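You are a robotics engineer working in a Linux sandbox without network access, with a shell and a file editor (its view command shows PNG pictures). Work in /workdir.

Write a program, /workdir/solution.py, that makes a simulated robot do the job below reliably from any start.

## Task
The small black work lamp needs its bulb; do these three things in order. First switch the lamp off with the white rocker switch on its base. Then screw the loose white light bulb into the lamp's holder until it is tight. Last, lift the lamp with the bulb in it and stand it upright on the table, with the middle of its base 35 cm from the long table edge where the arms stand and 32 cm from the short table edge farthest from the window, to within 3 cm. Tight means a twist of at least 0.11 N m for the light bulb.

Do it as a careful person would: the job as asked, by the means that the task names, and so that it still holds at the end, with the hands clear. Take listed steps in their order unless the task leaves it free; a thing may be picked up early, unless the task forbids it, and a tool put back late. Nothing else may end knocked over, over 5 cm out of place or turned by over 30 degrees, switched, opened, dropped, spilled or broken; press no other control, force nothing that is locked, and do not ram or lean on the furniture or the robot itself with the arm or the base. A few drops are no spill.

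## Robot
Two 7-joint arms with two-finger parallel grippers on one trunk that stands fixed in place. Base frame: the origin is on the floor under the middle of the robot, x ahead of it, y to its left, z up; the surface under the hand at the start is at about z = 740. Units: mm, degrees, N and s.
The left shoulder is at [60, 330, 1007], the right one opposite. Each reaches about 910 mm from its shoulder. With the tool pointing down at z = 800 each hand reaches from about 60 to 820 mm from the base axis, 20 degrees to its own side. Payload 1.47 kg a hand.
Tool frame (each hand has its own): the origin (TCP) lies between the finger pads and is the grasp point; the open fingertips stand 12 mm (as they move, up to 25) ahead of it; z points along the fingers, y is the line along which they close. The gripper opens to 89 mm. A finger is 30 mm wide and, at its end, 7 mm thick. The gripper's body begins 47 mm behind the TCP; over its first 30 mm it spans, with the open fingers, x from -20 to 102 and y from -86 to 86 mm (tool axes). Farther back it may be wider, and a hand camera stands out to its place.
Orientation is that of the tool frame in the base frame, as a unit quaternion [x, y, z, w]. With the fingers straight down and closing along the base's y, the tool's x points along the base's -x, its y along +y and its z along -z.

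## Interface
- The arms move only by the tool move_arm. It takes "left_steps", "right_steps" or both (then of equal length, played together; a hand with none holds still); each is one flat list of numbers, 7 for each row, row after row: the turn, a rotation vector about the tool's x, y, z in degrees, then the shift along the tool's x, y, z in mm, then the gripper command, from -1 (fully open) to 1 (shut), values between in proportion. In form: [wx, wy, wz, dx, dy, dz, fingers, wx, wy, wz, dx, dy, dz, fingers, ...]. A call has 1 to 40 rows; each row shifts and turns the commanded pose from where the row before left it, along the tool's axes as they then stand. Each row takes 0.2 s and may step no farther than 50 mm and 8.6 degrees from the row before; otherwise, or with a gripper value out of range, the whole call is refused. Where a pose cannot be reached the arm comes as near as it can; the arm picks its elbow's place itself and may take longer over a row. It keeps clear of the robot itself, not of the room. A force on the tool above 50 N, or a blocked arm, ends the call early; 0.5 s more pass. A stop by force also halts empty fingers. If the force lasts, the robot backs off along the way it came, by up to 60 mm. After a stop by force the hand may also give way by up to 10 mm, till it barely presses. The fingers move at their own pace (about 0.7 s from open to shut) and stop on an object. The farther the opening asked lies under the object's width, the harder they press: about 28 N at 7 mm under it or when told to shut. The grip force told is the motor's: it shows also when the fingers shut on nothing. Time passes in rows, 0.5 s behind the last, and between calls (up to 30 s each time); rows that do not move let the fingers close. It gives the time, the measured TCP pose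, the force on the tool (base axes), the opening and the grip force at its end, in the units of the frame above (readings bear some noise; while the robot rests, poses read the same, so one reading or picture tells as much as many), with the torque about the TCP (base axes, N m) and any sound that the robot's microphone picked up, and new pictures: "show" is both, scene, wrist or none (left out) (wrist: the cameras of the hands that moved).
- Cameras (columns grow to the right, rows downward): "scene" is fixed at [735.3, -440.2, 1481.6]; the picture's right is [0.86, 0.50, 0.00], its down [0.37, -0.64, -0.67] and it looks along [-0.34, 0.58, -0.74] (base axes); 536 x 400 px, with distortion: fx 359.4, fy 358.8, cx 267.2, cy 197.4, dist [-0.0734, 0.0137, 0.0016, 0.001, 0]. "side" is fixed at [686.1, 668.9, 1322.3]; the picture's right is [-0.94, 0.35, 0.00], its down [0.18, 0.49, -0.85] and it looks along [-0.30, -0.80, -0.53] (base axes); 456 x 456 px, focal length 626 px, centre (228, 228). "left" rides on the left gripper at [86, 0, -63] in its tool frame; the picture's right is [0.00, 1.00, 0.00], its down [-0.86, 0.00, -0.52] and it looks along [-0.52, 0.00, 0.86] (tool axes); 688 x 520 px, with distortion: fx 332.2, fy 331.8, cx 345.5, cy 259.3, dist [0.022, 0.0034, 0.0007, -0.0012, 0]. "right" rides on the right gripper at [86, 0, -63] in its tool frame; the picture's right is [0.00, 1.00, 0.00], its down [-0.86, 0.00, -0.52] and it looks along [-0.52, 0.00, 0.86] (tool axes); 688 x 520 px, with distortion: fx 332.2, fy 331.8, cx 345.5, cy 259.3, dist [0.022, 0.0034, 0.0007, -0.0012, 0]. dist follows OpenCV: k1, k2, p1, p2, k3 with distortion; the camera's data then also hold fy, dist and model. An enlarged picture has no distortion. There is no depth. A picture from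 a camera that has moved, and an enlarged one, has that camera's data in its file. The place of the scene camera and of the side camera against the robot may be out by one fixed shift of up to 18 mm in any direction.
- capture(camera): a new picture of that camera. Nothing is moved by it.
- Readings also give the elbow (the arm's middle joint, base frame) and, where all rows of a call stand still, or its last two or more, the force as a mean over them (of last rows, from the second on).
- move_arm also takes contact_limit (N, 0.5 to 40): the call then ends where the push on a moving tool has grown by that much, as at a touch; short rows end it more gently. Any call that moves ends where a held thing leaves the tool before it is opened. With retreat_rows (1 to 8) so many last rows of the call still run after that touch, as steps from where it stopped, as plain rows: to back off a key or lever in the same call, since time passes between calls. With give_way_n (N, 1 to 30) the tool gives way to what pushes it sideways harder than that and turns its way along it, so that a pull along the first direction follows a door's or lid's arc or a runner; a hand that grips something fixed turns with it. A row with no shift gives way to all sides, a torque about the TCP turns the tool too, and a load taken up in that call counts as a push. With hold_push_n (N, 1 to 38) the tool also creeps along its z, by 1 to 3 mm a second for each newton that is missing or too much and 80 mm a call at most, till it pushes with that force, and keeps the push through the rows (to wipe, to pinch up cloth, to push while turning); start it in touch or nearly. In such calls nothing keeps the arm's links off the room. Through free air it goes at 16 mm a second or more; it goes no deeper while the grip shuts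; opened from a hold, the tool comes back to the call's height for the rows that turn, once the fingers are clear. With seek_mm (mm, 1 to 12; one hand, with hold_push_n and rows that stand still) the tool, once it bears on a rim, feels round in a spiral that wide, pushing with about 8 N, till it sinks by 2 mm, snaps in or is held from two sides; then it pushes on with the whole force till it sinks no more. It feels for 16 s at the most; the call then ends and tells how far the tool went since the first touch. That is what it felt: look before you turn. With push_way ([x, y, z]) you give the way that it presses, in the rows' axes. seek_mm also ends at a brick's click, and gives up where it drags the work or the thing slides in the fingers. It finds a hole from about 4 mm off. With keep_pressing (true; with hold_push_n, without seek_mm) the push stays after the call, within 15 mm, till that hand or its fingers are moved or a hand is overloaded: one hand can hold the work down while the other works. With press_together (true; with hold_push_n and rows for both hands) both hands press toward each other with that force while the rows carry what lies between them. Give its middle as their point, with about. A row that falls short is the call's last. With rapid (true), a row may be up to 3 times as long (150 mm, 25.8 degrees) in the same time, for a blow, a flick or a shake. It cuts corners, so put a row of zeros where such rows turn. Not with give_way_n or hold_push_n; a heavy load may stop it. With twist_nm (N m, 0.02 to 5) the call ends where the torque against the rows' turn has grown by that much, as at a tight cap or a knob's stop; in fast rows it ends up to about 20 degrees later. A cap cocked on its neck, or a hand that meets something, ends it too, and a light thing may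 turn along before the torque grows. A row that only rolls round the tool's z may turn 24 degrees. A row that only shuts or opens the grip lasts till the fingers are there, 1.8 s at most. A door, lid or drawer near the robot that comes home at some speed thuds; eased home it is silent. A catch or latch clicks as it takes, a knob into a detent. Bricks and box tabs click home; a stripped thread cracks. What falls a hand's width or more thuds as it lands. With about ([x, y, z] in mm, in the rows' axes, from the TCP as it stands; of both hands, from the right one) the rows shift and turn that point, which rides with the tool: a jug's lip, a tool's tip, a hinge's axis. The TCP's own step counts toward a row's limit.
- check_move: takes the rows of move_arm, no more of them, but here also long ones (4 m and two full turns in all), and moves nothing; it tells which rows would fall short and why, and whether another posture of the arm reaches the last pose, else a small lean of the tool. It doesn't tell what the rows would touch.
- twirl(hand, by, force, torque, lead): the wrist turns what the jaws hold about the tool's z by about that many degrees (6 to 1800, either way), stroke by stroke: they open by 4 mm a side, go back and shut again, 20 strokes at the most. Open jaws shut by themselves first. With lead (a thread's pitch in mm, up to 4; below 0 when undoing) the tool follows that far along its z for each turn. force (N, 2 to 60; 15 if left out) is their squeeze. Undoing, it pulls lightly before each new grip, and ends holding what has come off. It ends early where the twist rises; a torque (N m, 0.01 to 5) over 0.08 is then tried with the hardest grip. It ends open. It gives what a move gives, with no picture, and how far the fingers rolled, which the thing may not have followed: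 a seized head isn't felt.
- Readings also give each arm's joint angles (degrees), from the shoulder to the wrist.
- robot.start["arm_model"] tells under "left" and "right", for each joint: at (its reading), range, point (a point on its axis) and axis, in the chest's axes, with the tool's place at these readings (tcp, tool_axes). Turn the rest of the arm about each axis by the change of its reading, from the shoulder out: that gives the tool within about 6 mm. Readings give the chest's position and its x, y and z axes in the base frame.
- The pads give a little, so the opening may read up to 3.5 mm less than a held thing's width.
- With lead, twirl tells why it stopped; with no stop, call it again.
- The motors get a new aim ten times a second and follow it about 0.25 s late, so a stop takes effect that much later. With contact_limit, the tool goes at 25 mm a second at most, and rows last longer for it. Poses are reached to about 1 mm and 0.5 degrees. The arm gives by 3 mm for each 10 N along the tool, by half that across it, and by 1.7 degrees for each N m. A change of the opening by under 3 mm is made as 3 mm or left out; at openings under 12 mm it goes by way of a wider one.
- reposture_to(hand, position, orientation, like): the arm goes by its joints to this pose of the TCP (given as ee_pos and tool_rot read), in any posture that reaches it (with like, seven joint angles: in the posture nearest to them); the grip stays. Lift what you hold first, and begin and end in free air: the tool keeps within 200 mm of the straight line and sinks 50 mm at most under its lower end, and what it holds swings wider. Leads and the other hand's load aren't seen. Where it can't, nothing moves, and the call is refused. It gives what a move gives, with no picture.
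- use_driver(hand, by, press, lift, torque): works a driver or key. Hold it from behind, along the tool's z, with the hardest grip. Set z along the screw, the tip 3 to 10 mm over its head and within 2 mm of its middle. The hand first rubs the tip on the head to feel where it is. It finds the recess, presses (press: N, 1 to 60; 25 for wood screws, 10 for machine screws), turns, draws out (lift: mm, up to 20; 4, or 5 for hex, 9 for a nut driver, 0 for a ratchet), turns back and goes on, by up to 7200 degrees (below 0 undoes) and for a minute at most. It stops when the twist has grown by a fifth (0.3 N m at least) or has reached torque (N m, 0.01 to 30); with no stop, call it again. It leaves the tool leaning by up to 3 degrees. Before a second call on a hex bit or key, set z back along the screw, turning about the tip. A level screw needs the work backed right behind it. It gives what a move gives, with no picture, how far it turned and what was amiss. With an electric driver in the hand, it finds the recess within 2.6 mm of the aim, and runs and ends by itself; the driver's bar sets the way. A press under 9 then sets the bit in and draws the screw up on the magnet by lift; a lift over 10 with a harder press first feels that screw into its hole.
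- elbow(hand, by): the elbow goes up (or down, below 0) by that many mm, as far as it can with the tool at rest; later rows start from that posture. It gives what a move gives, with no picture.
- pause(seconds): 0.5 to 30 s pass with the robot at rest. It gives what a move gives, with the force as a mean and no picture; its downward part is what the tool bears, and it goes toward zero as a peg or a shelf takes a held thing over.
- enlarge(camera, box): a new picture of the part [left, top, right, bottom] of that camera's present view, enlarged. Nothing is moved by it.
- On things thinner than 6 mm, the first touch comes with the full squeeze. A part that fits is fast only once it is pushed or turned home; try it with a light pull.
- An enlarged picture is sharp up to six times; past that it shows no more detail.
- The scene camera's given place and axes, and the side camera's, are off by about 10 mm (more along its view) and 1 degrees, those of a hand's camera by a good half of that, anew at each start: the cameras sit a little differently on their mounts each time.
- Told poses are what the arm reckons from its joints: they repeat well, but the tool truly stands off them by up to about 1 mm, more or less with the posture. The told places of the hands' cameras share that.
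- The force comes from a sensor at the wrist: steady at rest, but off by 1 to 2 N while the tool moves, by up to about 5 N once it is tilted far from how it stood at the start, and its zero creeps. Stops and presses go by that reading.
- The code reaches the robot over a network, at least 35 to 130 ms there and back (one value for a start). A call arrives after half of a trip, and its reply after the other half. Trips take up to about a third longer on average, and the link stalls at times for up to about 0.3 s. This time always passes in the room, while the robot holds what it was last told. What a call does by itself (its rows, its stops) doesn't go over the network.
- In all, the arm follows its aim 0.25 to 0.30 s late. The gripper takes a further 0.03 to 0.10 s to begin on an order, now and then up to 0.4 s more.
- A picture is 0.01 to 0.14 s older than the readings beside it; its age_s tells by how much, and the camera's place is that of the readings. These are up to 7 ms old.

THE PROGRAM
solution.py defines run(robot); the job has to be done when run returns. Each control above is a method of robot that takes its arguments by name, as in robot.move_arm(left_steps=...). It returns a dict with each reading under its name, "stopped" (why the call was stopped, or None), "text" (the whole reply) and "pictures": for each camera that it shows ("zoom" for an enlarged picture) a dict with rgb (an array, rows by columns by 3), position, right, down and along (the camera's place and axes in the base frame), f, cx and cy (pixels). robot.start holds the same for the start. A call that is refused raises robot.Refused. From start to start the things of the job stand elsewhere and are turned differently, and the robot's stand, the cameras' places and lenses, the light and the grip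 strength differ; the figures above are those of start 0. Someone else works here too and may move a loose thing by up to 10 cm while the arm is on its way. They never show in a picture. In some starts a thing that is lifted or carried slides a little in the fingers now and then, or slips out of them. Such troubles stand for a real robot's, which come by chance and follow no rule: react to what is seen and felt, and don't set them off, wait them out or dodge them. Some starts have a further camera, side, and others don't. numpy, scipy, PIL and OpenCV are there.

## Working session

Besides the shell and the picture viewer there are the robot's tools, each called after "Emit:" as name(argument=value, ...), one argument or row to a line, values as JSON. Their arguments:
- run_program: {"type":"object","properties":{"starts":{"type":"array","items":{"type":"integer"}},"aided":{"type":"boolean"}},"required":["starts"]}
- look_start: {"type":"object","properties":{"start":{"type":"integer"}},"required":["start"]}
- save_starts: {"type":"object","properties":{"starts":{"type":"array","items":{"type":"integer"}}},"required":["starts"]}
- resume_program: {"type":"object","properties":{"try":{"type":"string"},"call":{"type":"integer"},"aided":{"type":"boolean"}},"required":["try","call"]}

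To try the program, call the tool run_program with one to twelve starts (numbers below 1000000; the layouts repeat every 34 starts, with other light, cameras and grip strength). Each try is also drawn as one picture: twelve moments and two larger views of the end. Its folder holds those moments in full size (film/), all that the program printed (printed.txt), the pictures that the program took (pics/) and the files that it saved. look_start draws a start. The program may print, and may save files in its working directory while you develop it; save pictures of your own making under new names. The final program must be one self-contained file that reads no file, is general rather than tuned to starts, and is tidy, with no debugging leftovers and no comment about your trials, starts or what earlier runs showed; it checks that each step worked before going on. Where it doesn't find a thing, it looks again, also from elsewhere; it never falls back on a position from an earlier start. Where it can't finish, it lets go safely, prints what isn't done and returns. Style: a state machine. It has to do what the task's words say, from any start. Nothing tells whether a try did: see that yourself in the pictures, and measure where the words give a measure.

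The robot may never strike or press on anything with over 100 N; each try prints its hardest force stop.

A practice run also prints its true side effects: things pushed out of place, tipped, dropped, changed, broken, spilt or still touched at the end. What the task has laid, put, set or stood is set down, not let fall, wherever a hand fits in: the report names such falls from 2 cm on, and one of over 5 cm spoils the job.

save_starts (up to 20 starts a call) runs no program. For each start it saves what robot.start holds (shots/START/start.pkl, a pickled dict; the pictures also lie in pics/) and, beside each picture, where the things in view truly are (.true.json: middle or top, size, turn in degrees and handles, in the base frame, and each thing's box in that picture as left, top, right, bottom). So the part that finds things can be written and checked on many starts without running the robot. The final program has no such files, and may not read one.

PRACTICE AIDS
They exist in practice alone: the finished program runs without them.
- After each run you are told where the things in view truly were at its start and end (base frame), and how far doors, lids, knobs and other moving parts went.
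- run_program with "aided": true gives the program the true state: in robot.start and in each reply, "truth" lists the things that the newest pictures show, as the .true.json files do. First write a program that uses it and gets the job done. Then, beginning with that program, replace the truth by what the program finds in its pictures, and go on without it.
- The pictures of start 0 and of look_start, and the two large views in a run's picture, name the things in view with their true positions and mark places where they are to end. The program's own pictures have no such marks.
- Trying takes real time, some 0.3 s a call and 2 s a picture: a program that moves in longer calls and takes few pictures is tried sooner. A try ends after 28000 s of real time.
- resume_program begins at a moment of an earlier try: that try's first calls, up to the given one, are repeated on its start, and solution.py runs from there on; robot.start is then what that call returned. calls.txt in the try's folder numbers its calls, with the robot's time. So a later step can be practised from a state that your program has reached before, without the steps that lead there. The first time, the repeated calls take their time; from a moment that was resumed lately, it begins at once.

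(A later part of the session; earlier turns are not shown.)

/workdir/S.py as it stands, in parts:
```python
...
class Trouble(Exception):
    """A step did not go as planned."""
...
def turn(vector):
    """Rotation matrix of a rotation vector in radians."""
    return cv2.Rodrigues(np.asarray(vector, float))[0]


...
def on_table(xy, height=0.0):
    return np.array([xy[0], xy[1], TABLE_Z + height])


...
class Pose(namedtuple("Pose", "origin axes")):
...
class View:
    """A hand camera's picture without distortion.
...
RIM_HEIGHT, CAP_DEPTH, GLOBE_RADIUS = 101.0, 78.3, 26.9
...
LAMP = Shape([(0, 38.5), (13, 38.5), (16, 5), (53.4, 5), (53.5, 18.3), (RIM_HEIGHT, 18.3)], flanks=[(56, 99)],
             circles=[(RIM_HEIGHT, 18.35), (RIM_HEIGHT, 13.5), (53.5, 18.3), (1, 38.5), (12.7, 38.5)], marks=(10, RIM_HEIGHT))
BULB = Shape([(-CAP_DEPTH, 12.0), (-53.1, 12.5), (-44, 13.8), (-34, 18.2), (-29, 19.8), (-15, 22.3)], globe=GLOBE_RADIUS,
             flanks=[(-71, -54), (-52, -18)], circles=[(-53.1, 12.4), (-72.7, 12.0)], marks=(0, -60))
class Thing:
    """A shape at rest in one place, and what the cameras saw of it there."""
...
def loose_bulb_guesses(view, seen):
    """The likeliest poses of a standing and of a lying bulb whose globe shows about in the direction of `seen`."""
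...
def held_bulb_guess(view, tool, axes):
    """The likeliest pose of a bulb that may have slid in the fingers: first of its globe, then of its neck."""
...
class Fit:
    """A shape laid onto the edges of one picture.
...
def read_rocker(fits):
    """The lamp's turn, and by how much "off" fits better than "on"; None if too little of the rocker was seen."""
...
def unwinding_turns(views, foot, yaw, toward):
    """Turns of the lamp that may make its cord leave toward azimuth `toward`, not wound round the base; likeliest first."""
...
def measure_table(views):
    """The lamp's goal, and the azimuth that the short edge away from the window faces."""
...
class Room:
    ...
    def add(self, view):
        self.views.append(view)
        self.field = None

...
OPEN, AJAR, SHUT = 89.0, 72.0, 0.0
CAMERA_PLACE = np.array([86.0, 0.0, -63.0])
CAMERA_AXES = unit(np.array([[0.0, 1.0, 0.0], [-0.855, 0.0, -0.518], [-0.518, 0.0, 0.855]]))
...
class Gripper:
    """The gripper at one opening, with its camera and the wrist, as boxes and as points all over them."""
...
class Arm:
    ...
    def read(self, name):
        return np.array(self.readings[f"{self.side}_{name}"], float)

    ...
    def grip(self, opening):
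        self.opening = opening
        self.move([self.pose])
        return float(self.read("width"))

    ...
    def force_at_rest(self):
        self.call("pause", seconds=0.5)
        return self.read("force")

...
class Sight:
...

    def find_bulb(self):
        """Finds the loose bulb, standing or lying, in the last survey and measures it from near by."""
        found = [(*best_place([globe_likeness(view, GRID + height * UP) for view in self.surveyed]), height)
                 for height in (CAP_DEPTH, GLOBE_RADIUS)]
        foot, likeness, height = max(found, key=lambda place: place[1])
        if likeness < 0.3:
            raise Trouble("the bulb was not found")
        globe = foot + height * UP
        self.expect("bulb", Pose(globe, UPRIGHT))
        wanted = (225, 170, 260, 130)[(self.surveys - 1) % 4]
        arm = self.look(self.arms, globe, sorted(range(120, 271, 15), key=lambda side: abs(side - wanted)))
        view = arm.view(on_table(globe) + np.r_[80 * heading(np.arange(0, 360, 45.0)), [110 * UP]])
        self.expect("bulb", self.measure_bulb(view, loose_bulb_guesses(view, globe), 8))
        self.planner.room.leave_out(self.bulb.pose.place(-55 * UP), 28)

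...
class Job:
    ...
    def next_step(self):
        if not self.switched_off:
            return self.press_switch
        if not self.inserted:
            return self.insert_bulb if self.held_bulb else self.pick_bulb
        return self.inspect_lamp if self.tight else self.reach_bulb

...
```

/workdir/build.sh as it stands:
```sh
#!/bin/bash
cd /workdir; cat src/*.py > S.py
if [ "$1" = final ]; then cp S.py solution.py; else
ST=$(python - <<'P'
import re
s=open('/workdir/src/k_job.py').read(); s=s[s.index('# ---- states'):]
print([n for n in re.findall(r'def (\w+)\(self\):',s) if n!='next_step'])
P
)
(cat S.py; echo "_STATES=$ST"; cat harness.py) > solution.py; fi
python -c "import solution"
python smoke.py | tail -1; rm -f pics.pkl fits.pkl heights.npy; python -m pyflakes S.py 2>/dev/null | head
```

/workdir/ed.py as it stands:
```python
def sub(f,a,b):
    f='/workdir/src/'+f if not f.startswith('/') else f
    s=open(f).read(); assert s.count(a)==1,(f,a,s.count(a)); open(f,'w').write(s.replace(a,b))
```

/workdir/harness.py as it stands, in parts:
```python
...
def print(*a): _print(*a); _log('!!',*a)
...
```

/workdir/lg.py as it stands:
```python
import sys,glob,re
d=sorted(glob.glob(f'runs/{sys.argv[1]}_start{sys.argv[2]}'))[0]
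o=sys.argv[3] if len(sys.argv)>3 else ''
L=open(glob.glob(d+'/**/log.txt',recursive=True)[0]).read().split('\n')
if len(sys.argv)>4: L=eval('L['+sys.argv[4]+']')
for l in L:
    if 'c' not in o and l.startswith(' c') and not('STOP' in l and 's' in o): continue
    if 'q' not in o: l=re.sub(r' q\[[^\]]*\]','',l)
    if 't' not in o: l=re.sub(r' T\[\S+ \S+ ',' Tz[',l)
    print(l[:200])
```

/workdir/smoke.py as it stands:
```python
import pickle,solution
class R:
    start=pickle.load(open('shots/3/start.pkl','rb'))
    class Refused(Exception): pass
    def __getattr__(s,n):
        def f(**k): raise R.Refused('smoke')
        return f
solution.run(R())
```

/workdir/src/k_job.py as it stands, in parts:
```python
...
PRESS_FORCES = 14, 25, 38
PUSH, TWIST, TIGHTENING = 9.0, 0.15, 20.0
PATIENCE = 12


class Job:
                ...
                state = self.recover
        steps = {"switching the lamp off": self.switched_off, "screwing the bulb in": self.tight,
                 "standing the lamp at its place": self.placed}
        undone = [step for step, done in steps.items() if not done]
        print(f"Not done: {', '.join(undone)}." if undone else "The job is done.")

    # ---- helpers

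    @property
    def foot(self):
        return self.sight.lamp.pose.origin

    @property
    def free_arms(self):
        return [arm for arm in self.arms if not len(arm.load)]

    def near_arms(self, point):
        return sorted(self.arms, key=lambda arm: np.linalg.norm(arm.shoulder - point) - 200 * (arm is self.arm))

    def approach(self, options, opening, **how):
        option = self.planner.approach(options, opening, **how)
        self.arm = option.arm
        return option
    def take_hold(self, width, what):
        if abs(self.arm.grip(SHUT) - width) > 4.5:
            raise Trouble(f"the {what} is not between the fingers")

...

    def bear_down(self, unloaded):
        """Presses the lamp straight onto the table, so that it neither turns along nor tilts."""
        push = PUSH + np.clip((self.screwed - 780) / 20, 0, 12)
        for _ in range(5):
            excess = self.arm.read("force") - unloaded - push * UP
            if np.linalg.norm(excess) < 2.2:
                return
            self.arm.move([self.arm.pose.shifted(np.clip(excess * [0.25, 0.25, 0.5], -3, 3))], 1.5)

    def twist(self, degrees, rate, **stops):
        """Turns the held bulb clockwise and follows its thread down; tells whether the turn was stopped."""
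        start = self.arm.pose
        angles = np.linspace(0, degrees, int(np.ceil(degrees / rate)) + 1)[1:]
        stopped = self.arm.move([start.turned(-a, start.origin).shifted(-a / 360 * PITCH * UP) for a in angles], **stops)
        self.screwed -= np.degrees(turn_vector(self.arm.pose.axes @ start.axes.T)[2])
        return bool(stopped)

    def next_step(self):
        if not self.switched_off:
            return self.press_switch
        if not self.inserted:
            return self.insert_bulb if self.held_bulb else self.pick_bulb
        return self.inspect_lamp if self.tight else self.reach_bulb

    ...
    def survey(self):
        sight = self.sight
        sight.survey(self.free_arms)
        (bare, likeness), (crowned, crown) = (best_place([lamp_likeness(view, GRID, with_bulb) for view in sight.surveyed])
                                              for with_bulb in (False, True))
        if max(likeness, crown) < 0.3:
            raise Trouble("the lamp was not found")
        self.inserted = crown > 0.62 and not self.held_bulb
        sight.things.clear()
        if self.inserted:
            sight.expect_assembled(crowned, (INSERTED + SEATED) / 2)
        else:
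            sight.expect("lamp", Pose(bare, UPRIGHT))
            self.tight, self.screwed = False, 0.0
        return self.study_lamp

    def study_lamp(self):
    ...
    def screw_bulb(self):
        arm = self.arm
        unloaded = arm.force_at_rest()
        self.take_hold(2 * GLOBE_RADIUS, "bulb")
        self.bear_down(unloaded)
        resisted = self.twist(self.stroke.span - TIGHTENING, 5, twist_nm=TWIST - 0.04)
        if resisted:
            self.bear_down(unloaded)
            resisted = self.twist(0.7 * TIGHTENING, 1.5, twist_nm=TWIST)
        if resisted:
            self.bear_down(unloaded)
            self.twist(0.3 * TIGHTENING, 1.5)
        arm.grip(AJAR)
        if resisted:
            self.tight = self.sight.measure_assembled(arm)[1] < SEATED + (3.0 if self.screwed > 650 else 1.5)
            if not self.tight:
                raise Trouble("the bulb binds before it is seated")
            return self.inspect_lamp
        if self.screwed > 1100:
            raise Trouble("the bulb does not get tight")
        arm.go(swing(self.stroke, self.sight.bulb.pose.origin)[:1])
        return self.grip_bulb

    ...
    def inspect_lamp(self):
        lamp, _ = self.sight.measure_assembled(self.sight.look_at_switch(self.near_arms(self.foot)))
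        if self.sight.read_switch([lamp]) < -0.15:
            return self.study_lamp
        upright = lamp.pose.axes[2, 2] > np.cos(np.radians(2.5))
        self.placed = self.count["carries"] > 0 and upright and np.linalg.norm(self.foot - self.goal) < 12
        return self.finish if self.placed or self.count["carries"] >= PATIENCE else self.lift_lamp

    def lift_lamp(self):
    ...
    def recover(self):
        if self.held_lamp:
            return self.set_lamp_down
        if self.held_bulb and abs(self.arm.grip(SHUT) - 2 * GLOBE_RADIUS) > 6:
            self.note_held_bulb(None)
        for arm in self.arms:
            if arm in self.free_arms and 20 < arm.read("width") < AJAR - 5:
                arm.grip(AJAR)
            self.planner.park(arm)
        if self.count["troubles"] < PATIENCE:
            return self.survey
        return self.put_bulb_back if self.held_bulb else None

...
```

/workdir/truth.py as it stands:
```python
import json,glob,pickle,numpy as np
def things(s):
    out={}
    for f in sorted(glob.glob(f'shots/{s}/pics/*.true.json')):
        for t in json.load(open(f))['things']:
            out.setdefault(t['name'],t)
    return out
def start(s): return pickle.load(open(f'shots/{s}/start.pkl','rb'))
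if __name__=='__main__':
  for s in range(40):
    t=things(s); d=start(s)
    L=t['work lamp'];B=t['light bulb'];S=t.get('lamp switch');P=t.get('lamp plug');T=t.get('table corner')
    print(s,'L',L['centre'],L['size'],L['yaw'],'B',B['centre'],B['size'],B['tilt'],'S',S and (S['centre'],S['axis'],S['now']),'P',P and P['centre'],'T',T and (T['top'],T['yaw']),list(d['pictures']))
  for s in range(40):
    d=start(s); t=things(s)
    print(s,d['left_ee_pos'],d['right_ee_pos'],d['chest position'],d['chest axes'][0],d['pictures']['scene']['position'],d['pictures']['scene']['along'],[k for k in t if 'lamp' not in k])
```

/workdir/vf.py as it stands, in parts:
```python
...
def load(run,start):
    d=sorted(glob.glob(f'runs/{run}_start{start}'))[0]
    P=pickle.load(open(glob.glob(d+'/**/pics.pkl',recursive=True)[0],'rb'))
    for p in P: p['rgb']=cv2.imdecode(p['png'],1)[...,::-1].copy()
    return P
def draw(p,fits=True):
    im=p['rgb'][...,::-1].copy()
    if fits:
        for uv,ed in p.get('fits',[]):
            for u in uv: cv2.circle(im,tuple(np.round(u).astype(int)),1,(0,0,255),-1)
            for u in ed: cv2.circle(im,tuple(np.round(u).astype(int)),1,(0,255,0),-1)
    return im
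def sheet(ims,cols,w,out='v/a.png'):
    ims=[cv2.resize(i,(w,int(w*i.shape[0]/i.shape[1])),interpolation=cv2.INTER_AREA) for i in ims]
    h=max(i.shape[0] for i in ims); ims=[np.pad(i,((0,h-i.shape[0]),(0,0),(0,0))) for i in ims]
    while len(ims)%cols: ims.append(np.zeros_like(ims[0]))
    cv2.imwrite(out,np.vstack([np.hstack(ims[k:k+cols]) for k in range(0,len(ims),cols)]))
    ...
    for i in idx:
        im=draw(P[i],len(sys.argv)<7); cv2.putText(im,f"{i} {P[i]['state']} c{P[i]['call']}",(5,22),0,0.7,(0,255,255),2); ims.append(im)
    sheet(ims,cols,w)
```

```bash
cd /workdir && python - <<'E'
from vf import *
P=load('026',2009)
idx=[i for i,p in enumerate(P) if p['state'] in('find_bulb','pick_bulb','insert_bulb')]
print([(i,P[i]['state'],P[i]['cam']) for i in idx])
ims=[]
fb=[i for i in idx if P[i]['state']=='find_bulb']
for i in [fb[0],fb[2],fb[3],fb[3]+1,len(P)-2,len(P)-1]:
    im=draw(P[i],False); cv2.putText(im,f"{i} {P[i]['state']}",(5,22),0,0.7,(0,255,255),2); ims.append(im)
sheet(ims,3,420)
E
```

```text
[(14, 'find_bulb', 'left'), (15, 'find_bulb', 'zoom'), (19, 'pick_bulb', 'zoom'), (20, 'insert_bulb', 'zoom'), (35, 'find_bulb', 'left'), (36, 'find_bulb', 'zoom'), (37, 'pick_bulb', 'zoom'), (38, 'insert_bulb', 'zoom'), (39, 'insert_bulb', 'zoom'), (40, 'insert_bulb', 'zoom'), (41, 'insert_bulb', 'zoom'), (42, 'insert_bulb', 'zoom'), (43, 'insert_bulb', 'zoom'), (44, 'insert_bulb', 'zoom')]
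```

View /workdir/v/a.png

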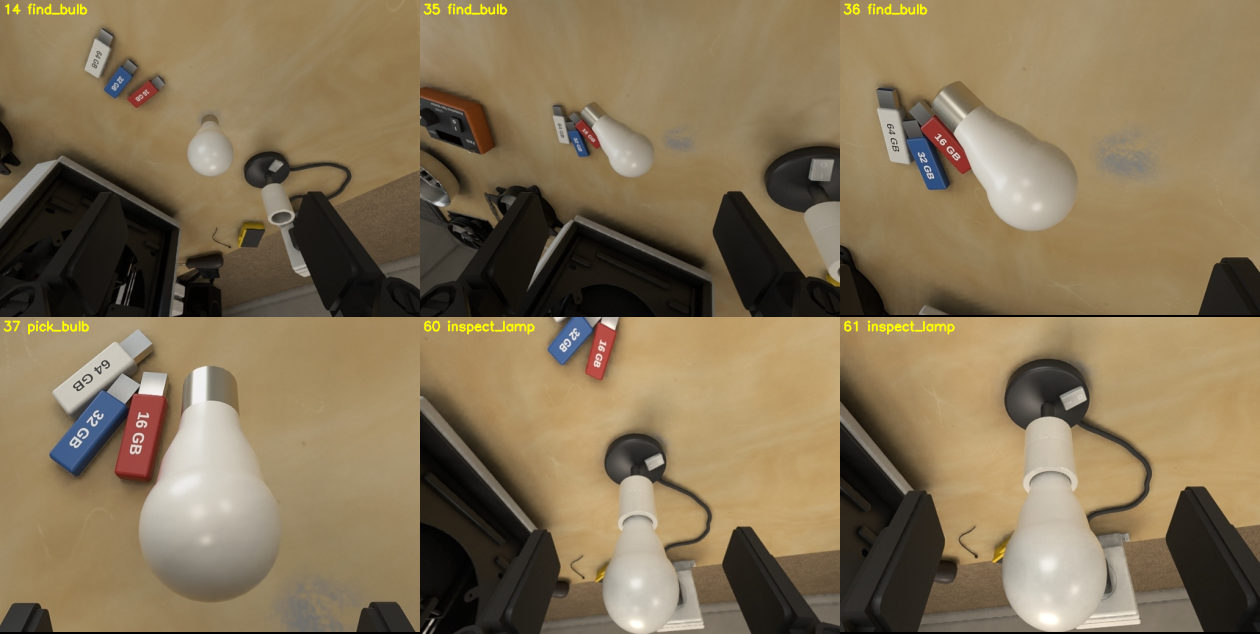

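```bash
cd /workdir && grep "TRUTH other" runs/*/log.txt | cut -c1-170 | head -20; python - <<'E'
import glob,re
for d in sorted(glob.glob('runs/*/log.txt')):
    L=open(d).read().split('\n'); ev=[]
    for l in L:
        if l.startswith('== insert_bulb') or 'INJECT' in l: break
        m=re.match(r'  TRUTH (light bulb|work lamp) \[(\S+), (\S+), (\S+)\]',l)
        if m: ev.append((m[1],float(m[2]),float(m[3]),float(m[4])))
    for n in('light bulb','work lamp'):
        e=[x for x in ev if x[0]==n]
        if e and max(abs(x[1]-e[0][1])+abs(x[2]-e[0][2]) for x in e)>8: print(d,e)
E
grep -h "^!!" runs/02[1-6]*/log.txt | cut -c1-60 | sort | uniq -c | sort -rn
```

```text
runs/018_start13/log.txt:  TRUTH other memory module [965.0, -96.0, 869.0] [979.0, -97.0, 869.0]
runs/018_start13/log.txt:  TRUTH other memory module [979.0, -97.0, 869.0] [965.0, -96.0, 869.0]
runs/018_start13/log.txt:  TRUTH other memory module [965.0, -96.0, 869.0] [979.0, -97.0, 869.0]
runs/018_start13/log.txt:  TRUTH other memory module [979.0, -97.0, 869.0] [965.0, -96.0, 869.0]
runs/018_start13/log.txt:  TRUTH other memory module [965.0, -96.0, 869.0] [979.0, -97.0, 869.0]
runs/018_start13/log.txt:  TRUTH other memory module [979.0, -97.0, 869.0] [597.0, -735.0, 804.0]
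runs/018_start13/log.txt:  TRUTH other memory module [597.0, -735.0, 804.0] [965.0, -96.0, 869.0]
runs/018_start13/log.txt:  TRUTH other memory module [965.0, -96.0, 869.0] [979.0, -97.0, 869.0]
runs/018_start13/log.txt:  TRUTH other memory module [979.0, -97.0, 869.0] [965.0, -96.0, 869.0]
runs/018_start13/log.txt:  TRUTH other memory module [965.0, -96.0, 869.0] [979.0, -97.0, 869.0]
runs/018_start13/log.txt:  TRUTH other memory module [979.0, -97.0, 869.0] [965.0, -96.0, 869.0]
runs/018_start13/log.txt:  TRUTH other memory module [965.0, -96.0, 869.0] [979.0, -97.0, 869.0]
runs/018_start13/log.txt:  TRUTH other memory module [979.0, -97.0, 869.0] [597.0, -735.0, 804.0]
runs/018_start13/log.txt:  TRUTH other memory module [597.0, -735.0, 804.0] [965.0, -96.0, 869.0]
runs/018_start13/log.txt:  TRUTH other memory module [965.0, -96.0, 869.0] [979.0, -97.0, 869.0]
runs/018_start13/log.txt:  TRUTH other memory module [979.0, -97.0, 869.0] [965.0, -96.0, 869.0]
runs/018_start13/log.txt:  TRUTH other memory module [965.0, -96.0, 869.0] [979.0, -97.0, 869.0]
runs/018_start13/log.txt:  TRUTH other memory module [979.0, -97.0, 869.0] [965.0, -96.0, 869.0]
runs/018_start13/log.txt:  TRUTH other memory module [965.0, -96.0, 869.0] [979.0, -97.0, 869.0]
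runs/018_start13/log.txt:  TRUTH other memory module [979.0, -97.0, 869.0] [597.0, -735.0, 804.0]
     30 !! The job is done.
     21 !! pick_bulb: no clear way was found
     20 !! insert_bulb: the bulb is not where it was expected
     16 !! INJECT slip
     11 !! find_bulb: the bulb is not where it was expected
      7 !! pick_bulb: the right hand did not get there (injected: th
      6 !! study_lamp: the lamp is not where it was expected
      6 !! home right
      5 !! insert_bulb: the right hand did not get there (injected: 
      5 !! Not done: screwing the bulb in, standing the lamp at its 
      3 !! lift_lamp: the lamp slid in the fingers
      3 !! carry_lamp: the lamp was held back on its way
      2 !! no way out left
      2 !! carry_lamp: the lamp slid in the fingers
      2 !! INJECT slide
      1 !! set_lamp_down: the left hand did not get there (out of re
      1 !! recover: the right hand did not get there (out of reach)
      1 !! reach_bulb: the left hand did not get there (stopped in r
      1 !! press_switch: the lamp is not where it was expected
      1 !! pick_bulb: the bulb is not where it was expected
      1 !! no way out right
      1 !! lift_lamp: the right hand did not get there (injected: th
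      1 !! lift_lamp: the lamp is not where it was expected
      1 !! inspect_lamp: the lamp is not where it was expected
      1 !! insert_bulb: the holder is not where it was expected
      1 !! insert_bulb: the cap did not go into the holder
      1 !! awkward left [18 42 19 69 -24 88 -32]
      1 !! awkward left [18 42 18 68 -24 88 -32]
      1 !! awkward left [16 43 18 67 -21 90 -25]
      1 !! Not done: standing the lamp at its place.
      1 !! INJECT moved2
      1 !! INJECT moved1
      1 !! INJECT miss
      1 !! INJECT lamp moved
      1 !! INJECT bulb moved
```

```bash
cd /workdir && python - <<'E'
from truth import things,start
import numpy as np
print({(tuple(things(s)['table corner']['top']),things(s)['table corner']['yaw']) for s in range(34)})
print(np.ptp([start(s)['chest position'] for s in range(34)],axis=0), np.ptp([np.ravel(start(s)['chest axes']) for s in range(34)],axis=0))
E
python lg.py 026 30012 ct | grep -A14 "== screw_bulb" | tail -22 | cut -c1-170
```

```text
{((580.0, -120.0, 740.0), -90.0), ((580.0, -20.0, 740.0), -90.0), ((580.0, -70.0, 740.0), -90.0), ((630.0, -70.0, 740.0), -90.0), ((630.0, -120.0, 740.0), -90.0), ((530.0, -70.0, 740.0), -90.0), ((630.0, -20.0, 740.0), -90.0), ((530.0, -120.0, 740.0), -90.0), ((530.0, -20.0, 740.0), -90.0)}
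[0.4 0.5 0.4] [0.     0.0002 0.     0.0002 0.     0.     0.     0.     0.    ]
 c117 move_ l n24 twist=0.11 t236 [575.2 96.0 894.8] F[-2.1 2.4 8.0] T[0.040 0.010 0.040] w53.7 
  TRUTH light bulb [576.0, 96.0, 869.0] yaw 31.0 tilt 0
 c118 move_ l n1 t238 [574.7 96.4 894.7] F[0.1 -0.2 -0.2] T[0.020 -0.010 0.020] w72.1 
 c119 move_ l n15 t242 [574.6 95.6 891.6] F[0.0 -0.2 -0.4] T[0.040 0.020 -0.010] w72.1 
  screwed 599
== grip_bulb cpu49 mem341
--
== screw_bulb cpu50 mem341
 c122 pause l n0 t244 [574.6 95.6 894.0] F[0.0 -0.2 -0.2] T[0.040 0.010 -0.010] w72.1 
 c123 move_ l n1 t246 [575.2 95.9 894.2] F[1.3 -0.2 -0.1] T[0.040 0.060 0.010] w53.2 
 c124 move_ l n3 t247 [575.5 95.8 894.1] F[1.3 0.8 5.3] T[0.030 0.210 -0.010] w53.2 
 c125 move_ l n2 t248 [575.8 95.9 894.0] F[0.5 1.1 7.2] T[0.010 0.290 -0.030] w53.2 
 c126 move_ l n24 twist=0.11 t254 [574.8 94.9 892.7] F[-0.3 -0.6 1.1] T[0.050 -0.110 -0.010] w53.2 STOP stopped in row 24 (left hand): the torque grew by the amount asked
  TRUTH work lamp [575.0, 95.0, 790.0] yaw -115.0 tilt 0
  TRUTH light bulb [575.0, 95.0, 868.0] yaw -86.0 tilt 0
 c127 move_ l n3 t255 [574.9 94.8 892.7] F[-3.5 0.8 6.0] T[0.030 0.070 0.000] w53.2 
 c128 move_ l n2 t256 [574.8 94.8 892.6] F[-1.7 0.5 6.6] T[0.030 0.040 0.000] w53.2 
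 c129 move_ l n1 t257 [574.8 94.8 892.6] F[-2.2 0.8 8.3] T[0.050 0.070 0.010] w53.2 
 c130 move_ l n1 t258 [574.8 94.8 892.6] F[-1.1 0.0 9.3] T[0.040 0.060 0.010] w53.2 
 c131 move_ l n10 twist=0.15 t259 [575.3 95.4 892.8] F[-0.4 -0.1 0.4] T[0.020 0.010 -0.080] w53.2 STOP stopped in row 3 (left hand): the torque grew by the amount asked; 
 c132 move_ l n3 t260 [575.3 95.3 892.8] F[-2.2 1.5 6.0] T[0.030 0.100 -0.060] w53.2 
 c133 move_ l n2 t262 [575.2 95.3 892.8] F[-1.2 0.5 6.9] T[0.030 0.100 0.000] w53.2 
```

View /workdir/runs/026_start20001/film.png

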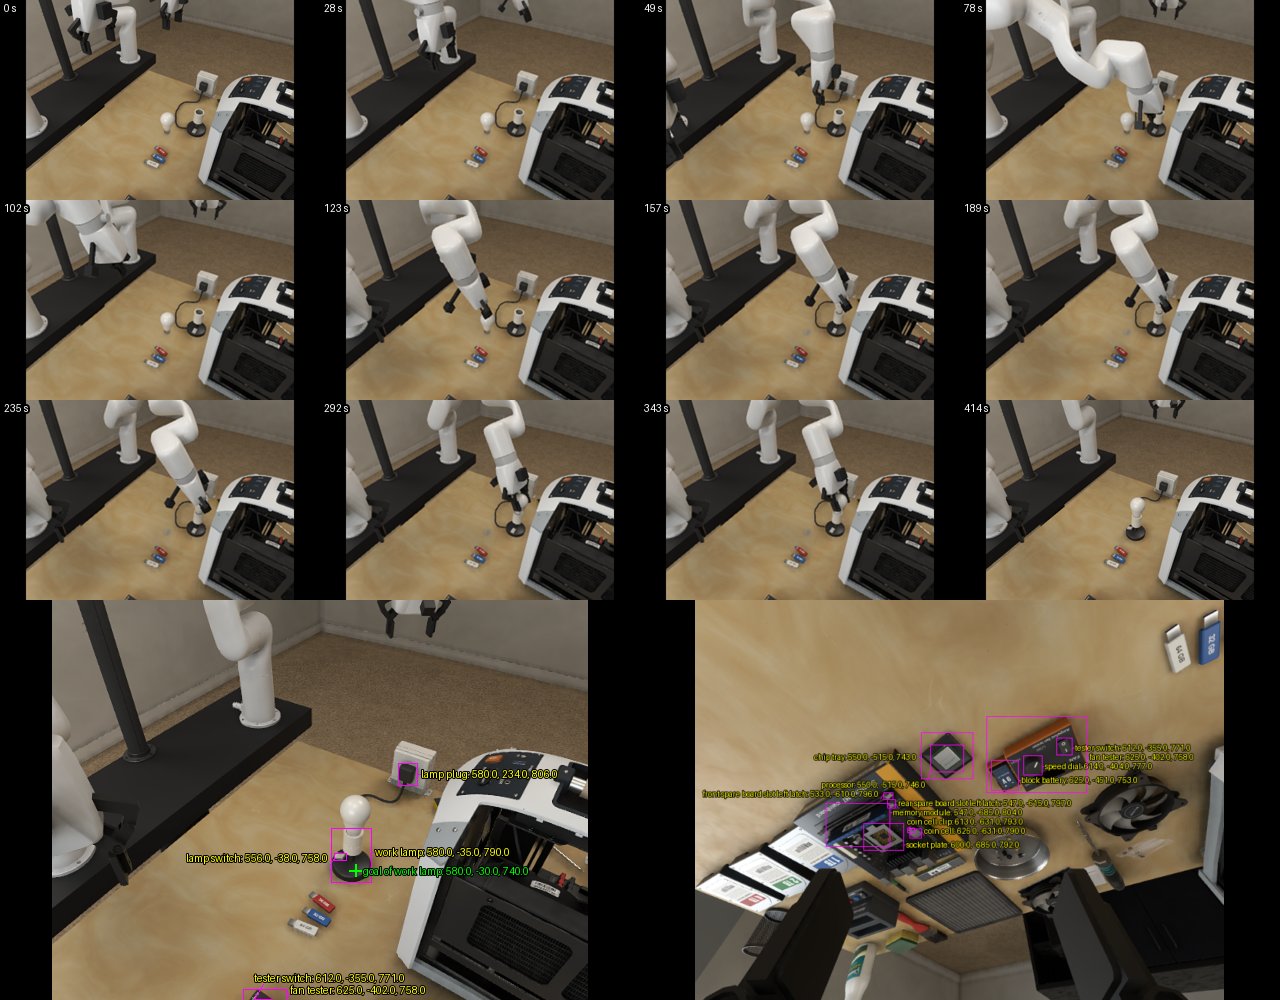

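```bash
cd /workdir && python - <<'E'
import glob,re
for d in sorted(glob.glob('runs/02[256]*/log.txt')):
    L=open(d).read().split('\n')
    k=[i for i,l in enumerate(L) if l.startswith('== screw_bulb')]
    if not k: continue
    out=[]
    for l in L[k[-1]:]:
        if l.startswith('== insp'): break
        m=re.match(r' c\d+ (\w+) \w n(\d+) (twist=\S+)?.*F\[\S+ \S+ (\S+)\] T\[\S+ \S+ (\S+)\].*?(STOP stopped in row (\d+))?',l)
        if m and (m[3] or m[2]=='4' or m[1]=='pause'): out.append(f"{m[1][0]}{m[2]}{(m[3] or '')[5:]}{'!'+l.split('in row ')[1].split()[0] if 'STOP' in l else ''}:{float(m[5]):.2f}")
    print(d[5:-8],*out, {x for l in L for x in re.findall(r'heard=(.*)',l)}-{'None'})
E
```

```text
022_start205 p0:-0.05 m18=0.11!18:-0.02 m10=0.15!2:-0.07 m4:0.12 {'click'}
022_start210 p0:0.01 m24=0.11!2:0.03 m10=0.15!2:-0.08 m4:0.28 {'click'}
022_start211 p0:-0.02 m8=0.11!7:-0.02 m10=0.15!4:-0.07 m4:0.06 {'click'}
022_start214 p0:0.01 m12=0.11!12:-0.03 m10=0.15!3:-0.13 m4:0.13 {'click'}
022_start215 p0:0.00 m24=0.11!2:0.00 m10=0.15!2:-0.06 m4:0.22 {'click'}
022_start218 p0:-0.03 m18=0.11!16:-0.04 m10=0.15!8:-0.07 m4:0.21 {'click'}
022_start221 p0:0.00 m18=0.11!17:0.00 m10=0.15!3:-0.01 m4:0.22 {'click'}
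022_start224 p0:0.01 m24=0.11!24:0.00 m10=0.15!3:-0.09 m4:0.15 {'click'}
025_start1023 p0:0.01 m24=0.11!24:-0.10 m10=0.15!3:-0.08 m4:0.19 {'click'}
025_start1101 p0:-0.02 m8=0.11!8:-0.05 m10=0.15!3:-0.08 m4:0.17 {'click'}
025_start1202 p0:-0.04 m8=0.11!8:-0.02 m10=0.15!4:-0.09 m4:0.15 {'click'}
025_start4005 p0:0.00 m12=0.11!12:-0.02 m10=0.15!7:-0.03 m4:0.19 {'click'}
025_start6006 p0:-0.05 m12=0.11!12:-0.04 m10=0.15!3:-0.07 m4:0.21 {'click'}
026_start10007 p0:0.00 m24=0.11!2:0.02 m10=0.15!3:-0.05 m4:0.18 {'click'}
026_start20001 p0:0.02 m12=0.11!12:0.02 m10=0.15!4:-0.01 m4:0.24 {'click'}
026_start2009 p0:0.00 m24=0.11!24:-0.07 m10=0.15!3:-0.07 m4:0.19 {'click'}
026_start2108 p0:0.00 m18=0.11!3:-0.01 m10=0.15!3:-0.02 m4:0.23 {'click'}
026_start30012 p0:-0.01 m24=0.11!24:-0.01 m10=0.15!3:-0.08 m4:0.19 {'click'}
026_start6006 p0:-0.03 m12=0.11!3:-0.06 m10=0.15!3:-0.03 m4:0.18 {'click'}
026_start8014 p0:-0.01 m24=0.11!2:0.04 m10=0.15!3:-0.04 m4:0.19 {'click'}
026_start9003 p0:-0.02 m18=0.11!16:0.01 m10=0.15!5:-0.05 m4:0.21 {'click'}
```

```bash
cd /workdir && for s in 211 214 224; do python lg.py 022 $s ct | tac | sed '/== screw_bulb/q' | tac | sed '/== inspect/q' | cut -c1-140; done; python lg.py 026 6006 ct | grep "twist=\|TRUTH work\|screwed" | cut -c1-130 | head -50
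```

```text
== screw_bulb cpu50 mem334
 c267 pause r n0 t393 [601.4 90.7 893.9] F[0.4 0.4 -0.2] T[-0.060 0.060 -0.020] w72.0 
 c268 move_ r n1 t394 [601.2 91.1 894.1] F[-1.1 1.5 -0.2] T[-0.030 0.110 -0.020] w53.5 
 c269 move_ r n3 t395 [601.2 91.6 893.9] F[-2.3 0.7 3.7] T[-0.120 0.110 -0.030] w53.5 
 c270 move_ r n2 t396 [600.5 91.7 893.7] F[-1.4 0.7 6.5] T[-0.180 0.070 -0.030] w53.5 
 c271 move_ r n1 t397 [600.5 91.7 893.7] F[-2.1 0.2 7.9] T[-0.240 0.010 -0.040] w53.5 
 c272 move_ r n1 t398 [600.5 91.7 893.7] F[-2.1 0.3 7.8] T[-0.210 0.010 -0.050] w53.5 
 c273 move_ r n1 t399 [600.5 91.7 893.7] F[0.1 1.1 8.2] T[-0.240 0.040 -0.030] w53.5 
 c274 move_ r n8 twist=0.11 t401 [600.4 91.7 893.5] F[-0.9 -0.4 0.4] T[-0.010 0.130 -0.020] w53.5 STOP stopped in row 7 (right hand): the to
 c275 move_ r n3 t402 [600.5 91.7 893.5] F[-1.9 -1.4 3.7] T[-0.140 0.140 -0.030] w53.5 
 c276 move_ r n2 t403 [600.3 91.6 893.4] F[-1.2 -0.7 6.3] T[-0.220 0.180 -0.060] w53.5 
 c277 move_ r n1 t404 [600.4 91.6 893.4] F[-1.7 -1.1 7.6] T[-0.260 0.150 -0.040] w53.5 
 c278 move_ r n1 t405 [600.4 91.6 893.4] F[-1.9 -0.9 7.7] T[-0.260 0.120 -0.060] w53.5 
 c279 move_ r n1 t406 [600.3 91.5 893.4] F[0.9 0.4 8.0] T[-0.300 0.130 -0.040] w53.5 
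 c280 move_ r n10 twist=0.15 t408 [600.9 91.3 893.3] F[1.1 0.6 0.0] T[-0.040 0.100 -0.070] w53.5 STOP stopped in row 4 (right hand): the tor
 c281 move_ r n3 t409 [601.0 91.3 893.3] F[-0.6 -0.9 4.1] T[-0.120 0.150 -0.080] w53.5 
 c282 move_ r n2 t410 [601.0 91.3 893.3] F[-2.4 -2.2 7.6] T[-0.210 0.190 -0.090] w53.5 
 c283 move_ r n1 t411 [601.0 91.2 893.3] F[-0.2 -0.4 7.1] T[-0.210 0.150 -0.110] w53.5 
 c284 move_ r n4 t412 [601.6 90.7 893.5] F[2.2 1.2 6.5] T[-0.210 0.180 0.060] w53.5 
 c285 move_ r n1 t414 [601.7 90.7 893.4] F[0.7 0.2 -0.1] T[-0.030 0.110 -0.020] w72.0 
  fit LAMP [603.6 90.6 740.2] ax[0.0 -0.2] sup0.88/168 pic 42
  fit BULB [603.8 90.1 893.2] ax[0.3 -0.2] sup0.90/80 pic 42
  height 153.0
  screwed 715
== inspect_lamp cpu50 mem334
== screw_bulb cpu48 mem330
 c173 pause l n0 t295 [662.2 6.0 894.1] F[-0.1 0.3 0.2] T[-0.070 -0.020 0.010] w72.2 
 c174 move_ l n1 t296 [662.3 5.8 894.4] F[1.2 -0.3 0.1] T[-0.050 0.000 0.010] w53.0 
 c175 move_ l n3 t298 [662.4 5.7 894.3] F[1.2 -0.4 4.0] T[0.030 0.130 0.000] w53.0 
 c176 move_ l n2 t299 [662.5 5.7 894.3] F[1.1 -0.3 7.5] T[0.080 0.260 0.000] w53.0 
 c177 move_ l n12 twist=0.11 t302 [662.0 5.6 893.9] F[-1.1 0.2 0.8] T[-0.030 0.010 -0.030] w53.0 STOP stopped in row 12 (left hand): the tor
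 c178 move_ l n3 t303 [662.0 5.5 893.9] F[-2.9 1.0 4.0] T[0.030 0.110 0.000] w53.0 
 c179 move_ l n2 t304 [661.9 5.5 893.9] F[-4.0 2.1 7.8] T[0.060 0.170 -0.010] w53.0 
 c180 move_ l n1 t305 [661.8 5.5 893.9] F[-1.4 0.9 6.8] T[0.060 0.140 0.010] w53.0 
 c181 move_ l n1 t306 [661.8 5.5 893.8] F[-2.0 1.0 8.0] T[0.100 0.120 0.000] w53.0 
 c182 move_ l n1 t307 [661.8 5.5 893.8] F[0.3 0.2 8.6] T[0.120 0.170 0.000] w53.0 
 c183 move_ l n10 twist=0.15 t308 [661.8 5.7 893.8] F[0.0 0.6 0.9] T[-0.080 0.040 -0.130] w53.0 STOP stopped in row 3 (left hand): the torqu
 c184 move_ l n3 t309 [661.8 5.7 893.8] F[-1.3 1.3 4.4] T[0.030 0.120 -0.120] w53.0 
 c185 move_ l n2 t310 [661.8 5.6 893.8] F[-2.5 2.1 6.9] T[0.050 0.150 -0.120] w53.0 
 c186 move_ l n1 t311 [661.7 5.7 893.8] F[-0.6 1.4 7.2] T[0.050 0.140 -0.150] w53.0 
 c187 move_ l n1 t312 [661.8 5.7 893.8] F[-0.8 0.6 8.1] T[0.090 0.180 -0.110] w53.0 
 c188 move_ l n4 t313 [662.1 6.1 893.8] F[-1.8 2.0 8.7] T[-0.020 0.030 0.130] w53.0 
 c189 move_ l n1 t315 [662.1 6.1 893.6] F[0.2 0.6 0.3] T[-0.100 0.030 -0.030] w71.8 
  fit LAMP [662.0 6.3 740.7] ax[0.2 -0.1] sup0.86/173 pic 36
  fit BULB [662.3 6.3 894.2] ax[0.7 0.3] sup0.90/89 pic 36
  height 153.5
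  screwed 717
== inspect_lamp cpu49 mem330
== screw_bulb cpu41 mem338
 c122 pause l n0 t224 [515.0 99.4 894.1] F[0.2 0.2 -0.1] T[-0.040 0.010 0.010] w71.8 
 c123 move_ l n1 t226 [515.0 99.2 894.6] F[0.0 -0.8 1.6] T[0.000 -0.140 0.020] w53.6 
 c124 move_ l n3 t227 [515.1 98.8 894.5] F[-1.7 -0.2 5.8] T[0.070 -0.120 0.020] w53.6 
 c125 move_ l n2 t228 [514.8 98.6 894.3] F[-2.4 -0.1 9.4] T[0.070 -0.120 0.030] w53.6 
 c126 move_ l n1 t229 [514.4 98.4 894.2] F[-2.0 0.6 9.0] T[0.080 -0.200 0.040] w53.6 
 c127 move_ l n1 t230 [514.4 98.4 894.2] F[-2.0 0.5 9.2] T[0.080 -0.210 0.040] w53.6 
 c128 move_ l n1 t230 [513.9 98.4 894.4] F[-0.8 -0.6 8.6] T[0.120 -0.280 0.030] w53.6 
 c129 move_ l n24 twist=0.11 t236 [513.2 98.4 892.7] F[0.0 -0.7 0.6] T[-0.100 0.020 0.000] w53.6 STOP stopped in row 24 (left hand): the tor
 c130 move_ l n3 t238 [513.2 98.3 892.7] F[-2.0 1.4 5.5] T[-0.060 0.100 -0.010] w53.6 
 c131 move_ l n2 t238 [513.3 98.3 892.7] F[-2.8 1.8 7.0] T[-0.020 0.080 -0.010] w53.6 
 c132 move_ l n1 t239 [513.2 98.3 892.7] F[-0.2 1.3 7.3] T[0.000 0.080 -0.020] w53.6 
 c133 move_ l n10 twist=0.15 t240 [513.0 98.7 892.7] F[0.0 0.6 0.9] T[-0.060 0.090 -0.090] w53.6 STOP stopped in row 3 (left hand): the torq
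 c134 move_ l n3 t242 [513.0 98.6 892.7] F[-1.5 1.8 5.3] T[0.010 0.090 -0.100] w53.6 
 c135 move_ l n2 t242 [513.1 98.5 892.7] F[-3.2 2.4 8.6] T[0.060 0.100 -0.040] w53.6 
 c136 move_ l n1 t243 [513.0 98.6 892.7] F[-1.5 1.0 7.5] T[0.060 0.070 -0.010] w53.6 
 c137 move_ l n1 t244 [512.9 98.6 892.7] F[0.9 0.5 8.1] T[0.090 0.080 -0.010] w53.6 
 c138 move_ l n4 t246 [512.9 98.5 892.6] F[1.0 0.4 6.5] T[0.030 0.120 0.150] w53.6 
 c139 move_ l n1 t247 [512.9 98.5 892.6] F[0.2 0.2 -0.1] T[-0.060 0.050 -0.010] w71.8 
  fit LAMP [512.1 98.2 739.7] ax[0.0 -0.0] sup0.89/176 pic 33
  fit BULB [511.9 98.4 893.0] ax[0.4 0.3] sup0.92/86 pic 33
  height 153.3
  screwed 725
== inspect_lamp cpu42 mem338
  TRUTH work lamp [638.0, 2.0, 790.0] yaw -159.0 tilt 0
 c77 move_ r n12 twist=0.11 t160 [637.7 2.3 899.7] F[0.3 0.5 7.9] T[0.130 0.010 0.020] w53.6 
  screwed 60
 c88 move_ r n12 twist=0.11 t174 [637.3 2.6 899.1] F[0.0 0.0 7.3] T[0.080 -0.100 0.040] w53.3 
  screwed 119
 c99 move_ r n12 twist=0.11 t189 [637.3 2.3 898.8] F[1.8 0.2 8.1] T[-0.070 0.030 0.050] w53.6 
  screwed 179
 c112 move_ r n12 twist=0.11 t206 [637.8 2.3 898.3] F[1.3 0.0 7.2] T[0.110 0.000 0.040] w53.3 
  screwed 239
 c124 move_ r n12 twist=0.11 t222 [637.4 2.1 897.5] F[2.7 0.9 6.9] T[0.080 0.080 0.020] w53.3 
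  screwed 298
  TRUTH work lamp [639.0, 1.0, 791.0] yaw -160.0 tilt 0
 c135 move_ r n12 twist=0.11 t237 [638.1 1.7 896.6] F[-0.9 -1.7 8.9] T[0.160 0.010 0.020] w53.6 
  screwed 358
  TRUTH work lamp [639.0, 2.0, 791.0] yaw -159.0 tilt 1
  TRUTH work lamp [639.0, 1.0, 791.0] yaw -159.0 tilt 0
 c147 move_ r n12 twist=0.11 t252 [637.4 1.9 896.2] F[-1.3 -0.7 8.1] T[0.130 -0.090 0.000] w53.6 
  screwed 418
 c159 move_ r n12 twist=0.11 t268 [638.2 1.2 896.5] F[-1.2 -2.1 8.0] T[0.110 0.050 0.030] w53.3 
  screwed 478
  TRUTH work lamp [638.0, 1.0, 791.0] yaw -160.0 tilt 1
  TRUTH work lamp [639.0, 1.0, 791.0] yaw -160.0 tilt 0
 c172 move_ r n12 twist=0.11 t284 [637.7 1.2 895.5] F[1.0 -0.3 8.2] T[0.080 -0.090 0.030] w53.3 
  screwed 538
  TRUTH work lamp [638.0, 1.0, 791.0] yaw -160.0 tilt 1
  TRUTH work lamp [639.0, 1.0, 791.0] yaw -160.0 tilt 0
 c184 move_ r n12 twist=0.11 t301 [636.8 1.3 894.8] F[-2.5 -1.3 8.2] T[0.080 -0.130 0.010] w53.6 
  screwed 598
 c196 move_ r n12 twist=0.11 t317 [638.0 0.6 893.1] F[0.6 -0.7 7.5] T[0.040 -0.050 0.010] w53.3 
  screwed 658
  TRUTH work lamp [638.0, 1.0, 791.0] yaw -161.0 tilt 1
  TRUTH work lamp [638.0, 1.0, 791.0] yaw -161.0 tilt 0
 c209 move_ r n12 twist=0.11 t334 [635.5 4.9 893.7] F[-0.1 1.0 1.5] T[0.020 -0.180 0.030] w53.3 STOP stopped in row 12 (right hand
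  TRUTH work lamp [635.0, 5.0, 790.0] yaw -168.0 tilt 0
 c213 move_ r n10 twist=0.15 t341 [636.0 4.8 893.4] F[-1.6 -0.4 7.7] T[-0.160 0.110 0.210] w53.6 
  screwed 727
  TRUTH work lamp [636.0, 6.0, 791.0] yaw -169.0 tilt 1
  TRUTH work lamp [636.0, 5.0, 791.0] yaw -169.0 tilt 0
 c226 move_ r n12 twist=0.11 t356 [634.5 7.1 894.3] F[-1.3 -1.1 0.9] T[-0.010 -0.110 -0.010] w53.6 STOP stopped in row 3 (right ha
  TRUTH work lamp [634.0, 7.0, 790.0] yaw -177.0 tilt 0
 c231 move_ r n10 twist=0.15 t364 [634.4 7.1 894.2] F[-1.1 0.6 8.3] T[-0.170 -0.110 0.170] w53.6 
  TRUTH work lamp [634.0, 7.0, 790.0] yaw 170.0 tilt 0
  screwed 752
  TRUTH work lamp [634.0, 8.0, 791.0] yaw 170.0 tilt 1
  TRUTH work lamp [634.0, 8.0, 791.0] yaw 170.0 tilt 0
 c243 move_ r n12 twist=0.11 t377 [631.7 10.4 893.3] F[-1.4 -0.6 0.7] T[-0.010 -0.090 -0.060] w53.6 STOP stopped in row 3 (right h
  TRUTH work lamp [631.0, 10.0, 790.0] yaw 163.0 tilt 0
 c248 move_ r n10 twist=0.15 t382 [632.0 10.0 893.5] F[-2.4 0.1 0.9] T[-0.010 -0.130 -0.030] w53.6 STOP stopped in row 3 (right ha
  TRUTH work lamp [631.0, 10.0, 790.0] yaw 156.0 tilt 0
  screwed 766
```

```bash
cd /workdir && python - <<'E'
from ed import sub
sub('k_job.py','''PUSH, TWIST, TIGHTENING = 9.0, 0.15, 20.0
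PATIENCE = 12
''','''PUSH = 9.0
SNUG_TWIST, TIGHT_TWIST = 0.11, 0.17
TIGHTENING_STEP, TIGHTENING_STEPS = 2.5, 8
PATIENCE = 12
''')
sub('k_job.py','''    def bear_down(self, unloaded):
        """Presses the lamp straight onto the table, so that it neither turns along nor tilts."""
        push = PUSH + np.clip((self.screwed - 780) / 20, 0, 12)
''','''    def bear_down(self, unloaded, push):
        """Presses the lamp straight onto the table, so that it neither turns along nor tilts."""
''')
sub('k_job.py','''    def next_step(self):
''','''    def tighten(self, unloaded, untwisted):
        """Turns on in small steps, pressing harder at each; tells whether the wrist came to feel a tight bulb at rest."""
        for step in range(TIGHTENING_STEPS):
            self.bear_down(unloaded, PUSH + 1.5 * step)
            self.twist(TIGHTENING_STEP, TIGHTENING_STEP / 2)
            if (self.arm.read("ft_torque") - untwisted)[2] > TIGHT_TWIST:
                return True
        return False

    def next_step(self):
''')
sub('k_job.py','''        unloaded = arm.force_at_rest()
        self.take_hold(2 * GLOBE_RADIUS, "bulb")
        self.bear_down(unloaded)
        resisted = self.twist(self.stroke.span - TIGHTENING, 5, twist_nm=TWIST - 0.04)
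        if resisted:
            self.bear_down(unloaded)
            resisted = self.twist(0.7 * TIGHTENING, 1.5, twist_nm=TWIST)
        if resisted:
            self.bear_down(unloaded)
            self.twist(0.3 * TIGHTENING, 1.5)
        arm.grip(AJAR)
        if resisted:
''','''        unloaded, untwisted = arm.force_at_rest(), arm.read("ft_torque")
        self.take_hold(2 * GLOBE_RADIUS, "bulb")
        self.bear_down(unloaded, PUSH)
        stopped = self.twist(self.stroke.span - TIGHTENING_STEPS * TIGHTENING_STEP, 5, twist_nm=SNUG_TWIST)
        snug = stopped or (arm.read("ft_torque") - untwisted)[2] > SNUG_TWIST
        firm = snug and self.tighten(unloaded, untwisted)
        arm.grip(AJAR)
        if firm:
''')
sub('k_job.py','''            return self.study_lamp
        upright''','''            raise Trouble("the switch looks on again")
        upright''')
sub('k_job.py','''        return self.finish if self.placed or self.count["carries"] >= PATIENCE else self.lift_lamp
''','''        return self.finish if self.placed or not self.patient else self.lift_lamp
''')
sub('k_job.py','''        if self.count["troubles"] < PATIENCE:
            return self.survey
''','''        if self.patient:
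            return self.survey
''')
sub('k_job.py','''    @property
    def free_arms(self):
''','''    @property
    def patient(self):
        return max(self.count["troubles"], self.count["carries"]) < PATIENCE

    @property
    def free_arms(self):
''')
E
./build.sh; cat > fz.py <<'E'
# fuzz: fits with wild guesses must not crash
import traceback; from S import *; from vf import load
P=load('026',30012); rng=np.random.default_rng(0); seen=set()
Z=[p for p in P if p['cam']=='zoom']
for k in range(150):
    p=Z[k%len(Z)]; ax=np.array([p['right'],p['down'],p['along']]).T@CAMERA_AXES; tool=Pose(np.array(p['position'])-ax@CAMERA_PLACE,ax)
    if k%10==0: p=dict(p,rgb=np.full_like(p['rgb'],rng.integers(0,255)))
    try:
        v=View(p,np.zeros(6),Thing(Gripper(72),tool))
        g=Pose(tool.origin+rng.normal(0,[40,100,300][k%3],3),turn(rng.normal(0,0.5,3)))
        f=Fit(v,[LAMP,BULB][k%2],[g],8,2.0); assert np.isfinite(f.support)
        if k%2==0:
            r=read_rocker([f]); unwinding_turns([v],on_table(g.origin),0,90)
        if k%15==0: list(loose_bulb_guesses(v,on_table(g.origin,50))); held_bulb_guess(v,tool,g.axes)
        if k%30==0:
            try: measure_table([v])
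            except Trouble: pass
    except Exception:
        t=traceback.format_exc()
        if t[-150:] not in seen: seen.add(t[-150:]); print(k,t[-700:])
E
timeout 550 python fz.py 2>&1 | tail -60
```

```text
Not done: switching the lamp off, screwing the bulb in, standing the lamp at its place.
/workdir/S.py:232: RuntimeWarning: invalid value encountered in sqrt
  return radius * (share * sight + np.sqrt(1 - share ** 2) * out), np.cross(sight, out)
```

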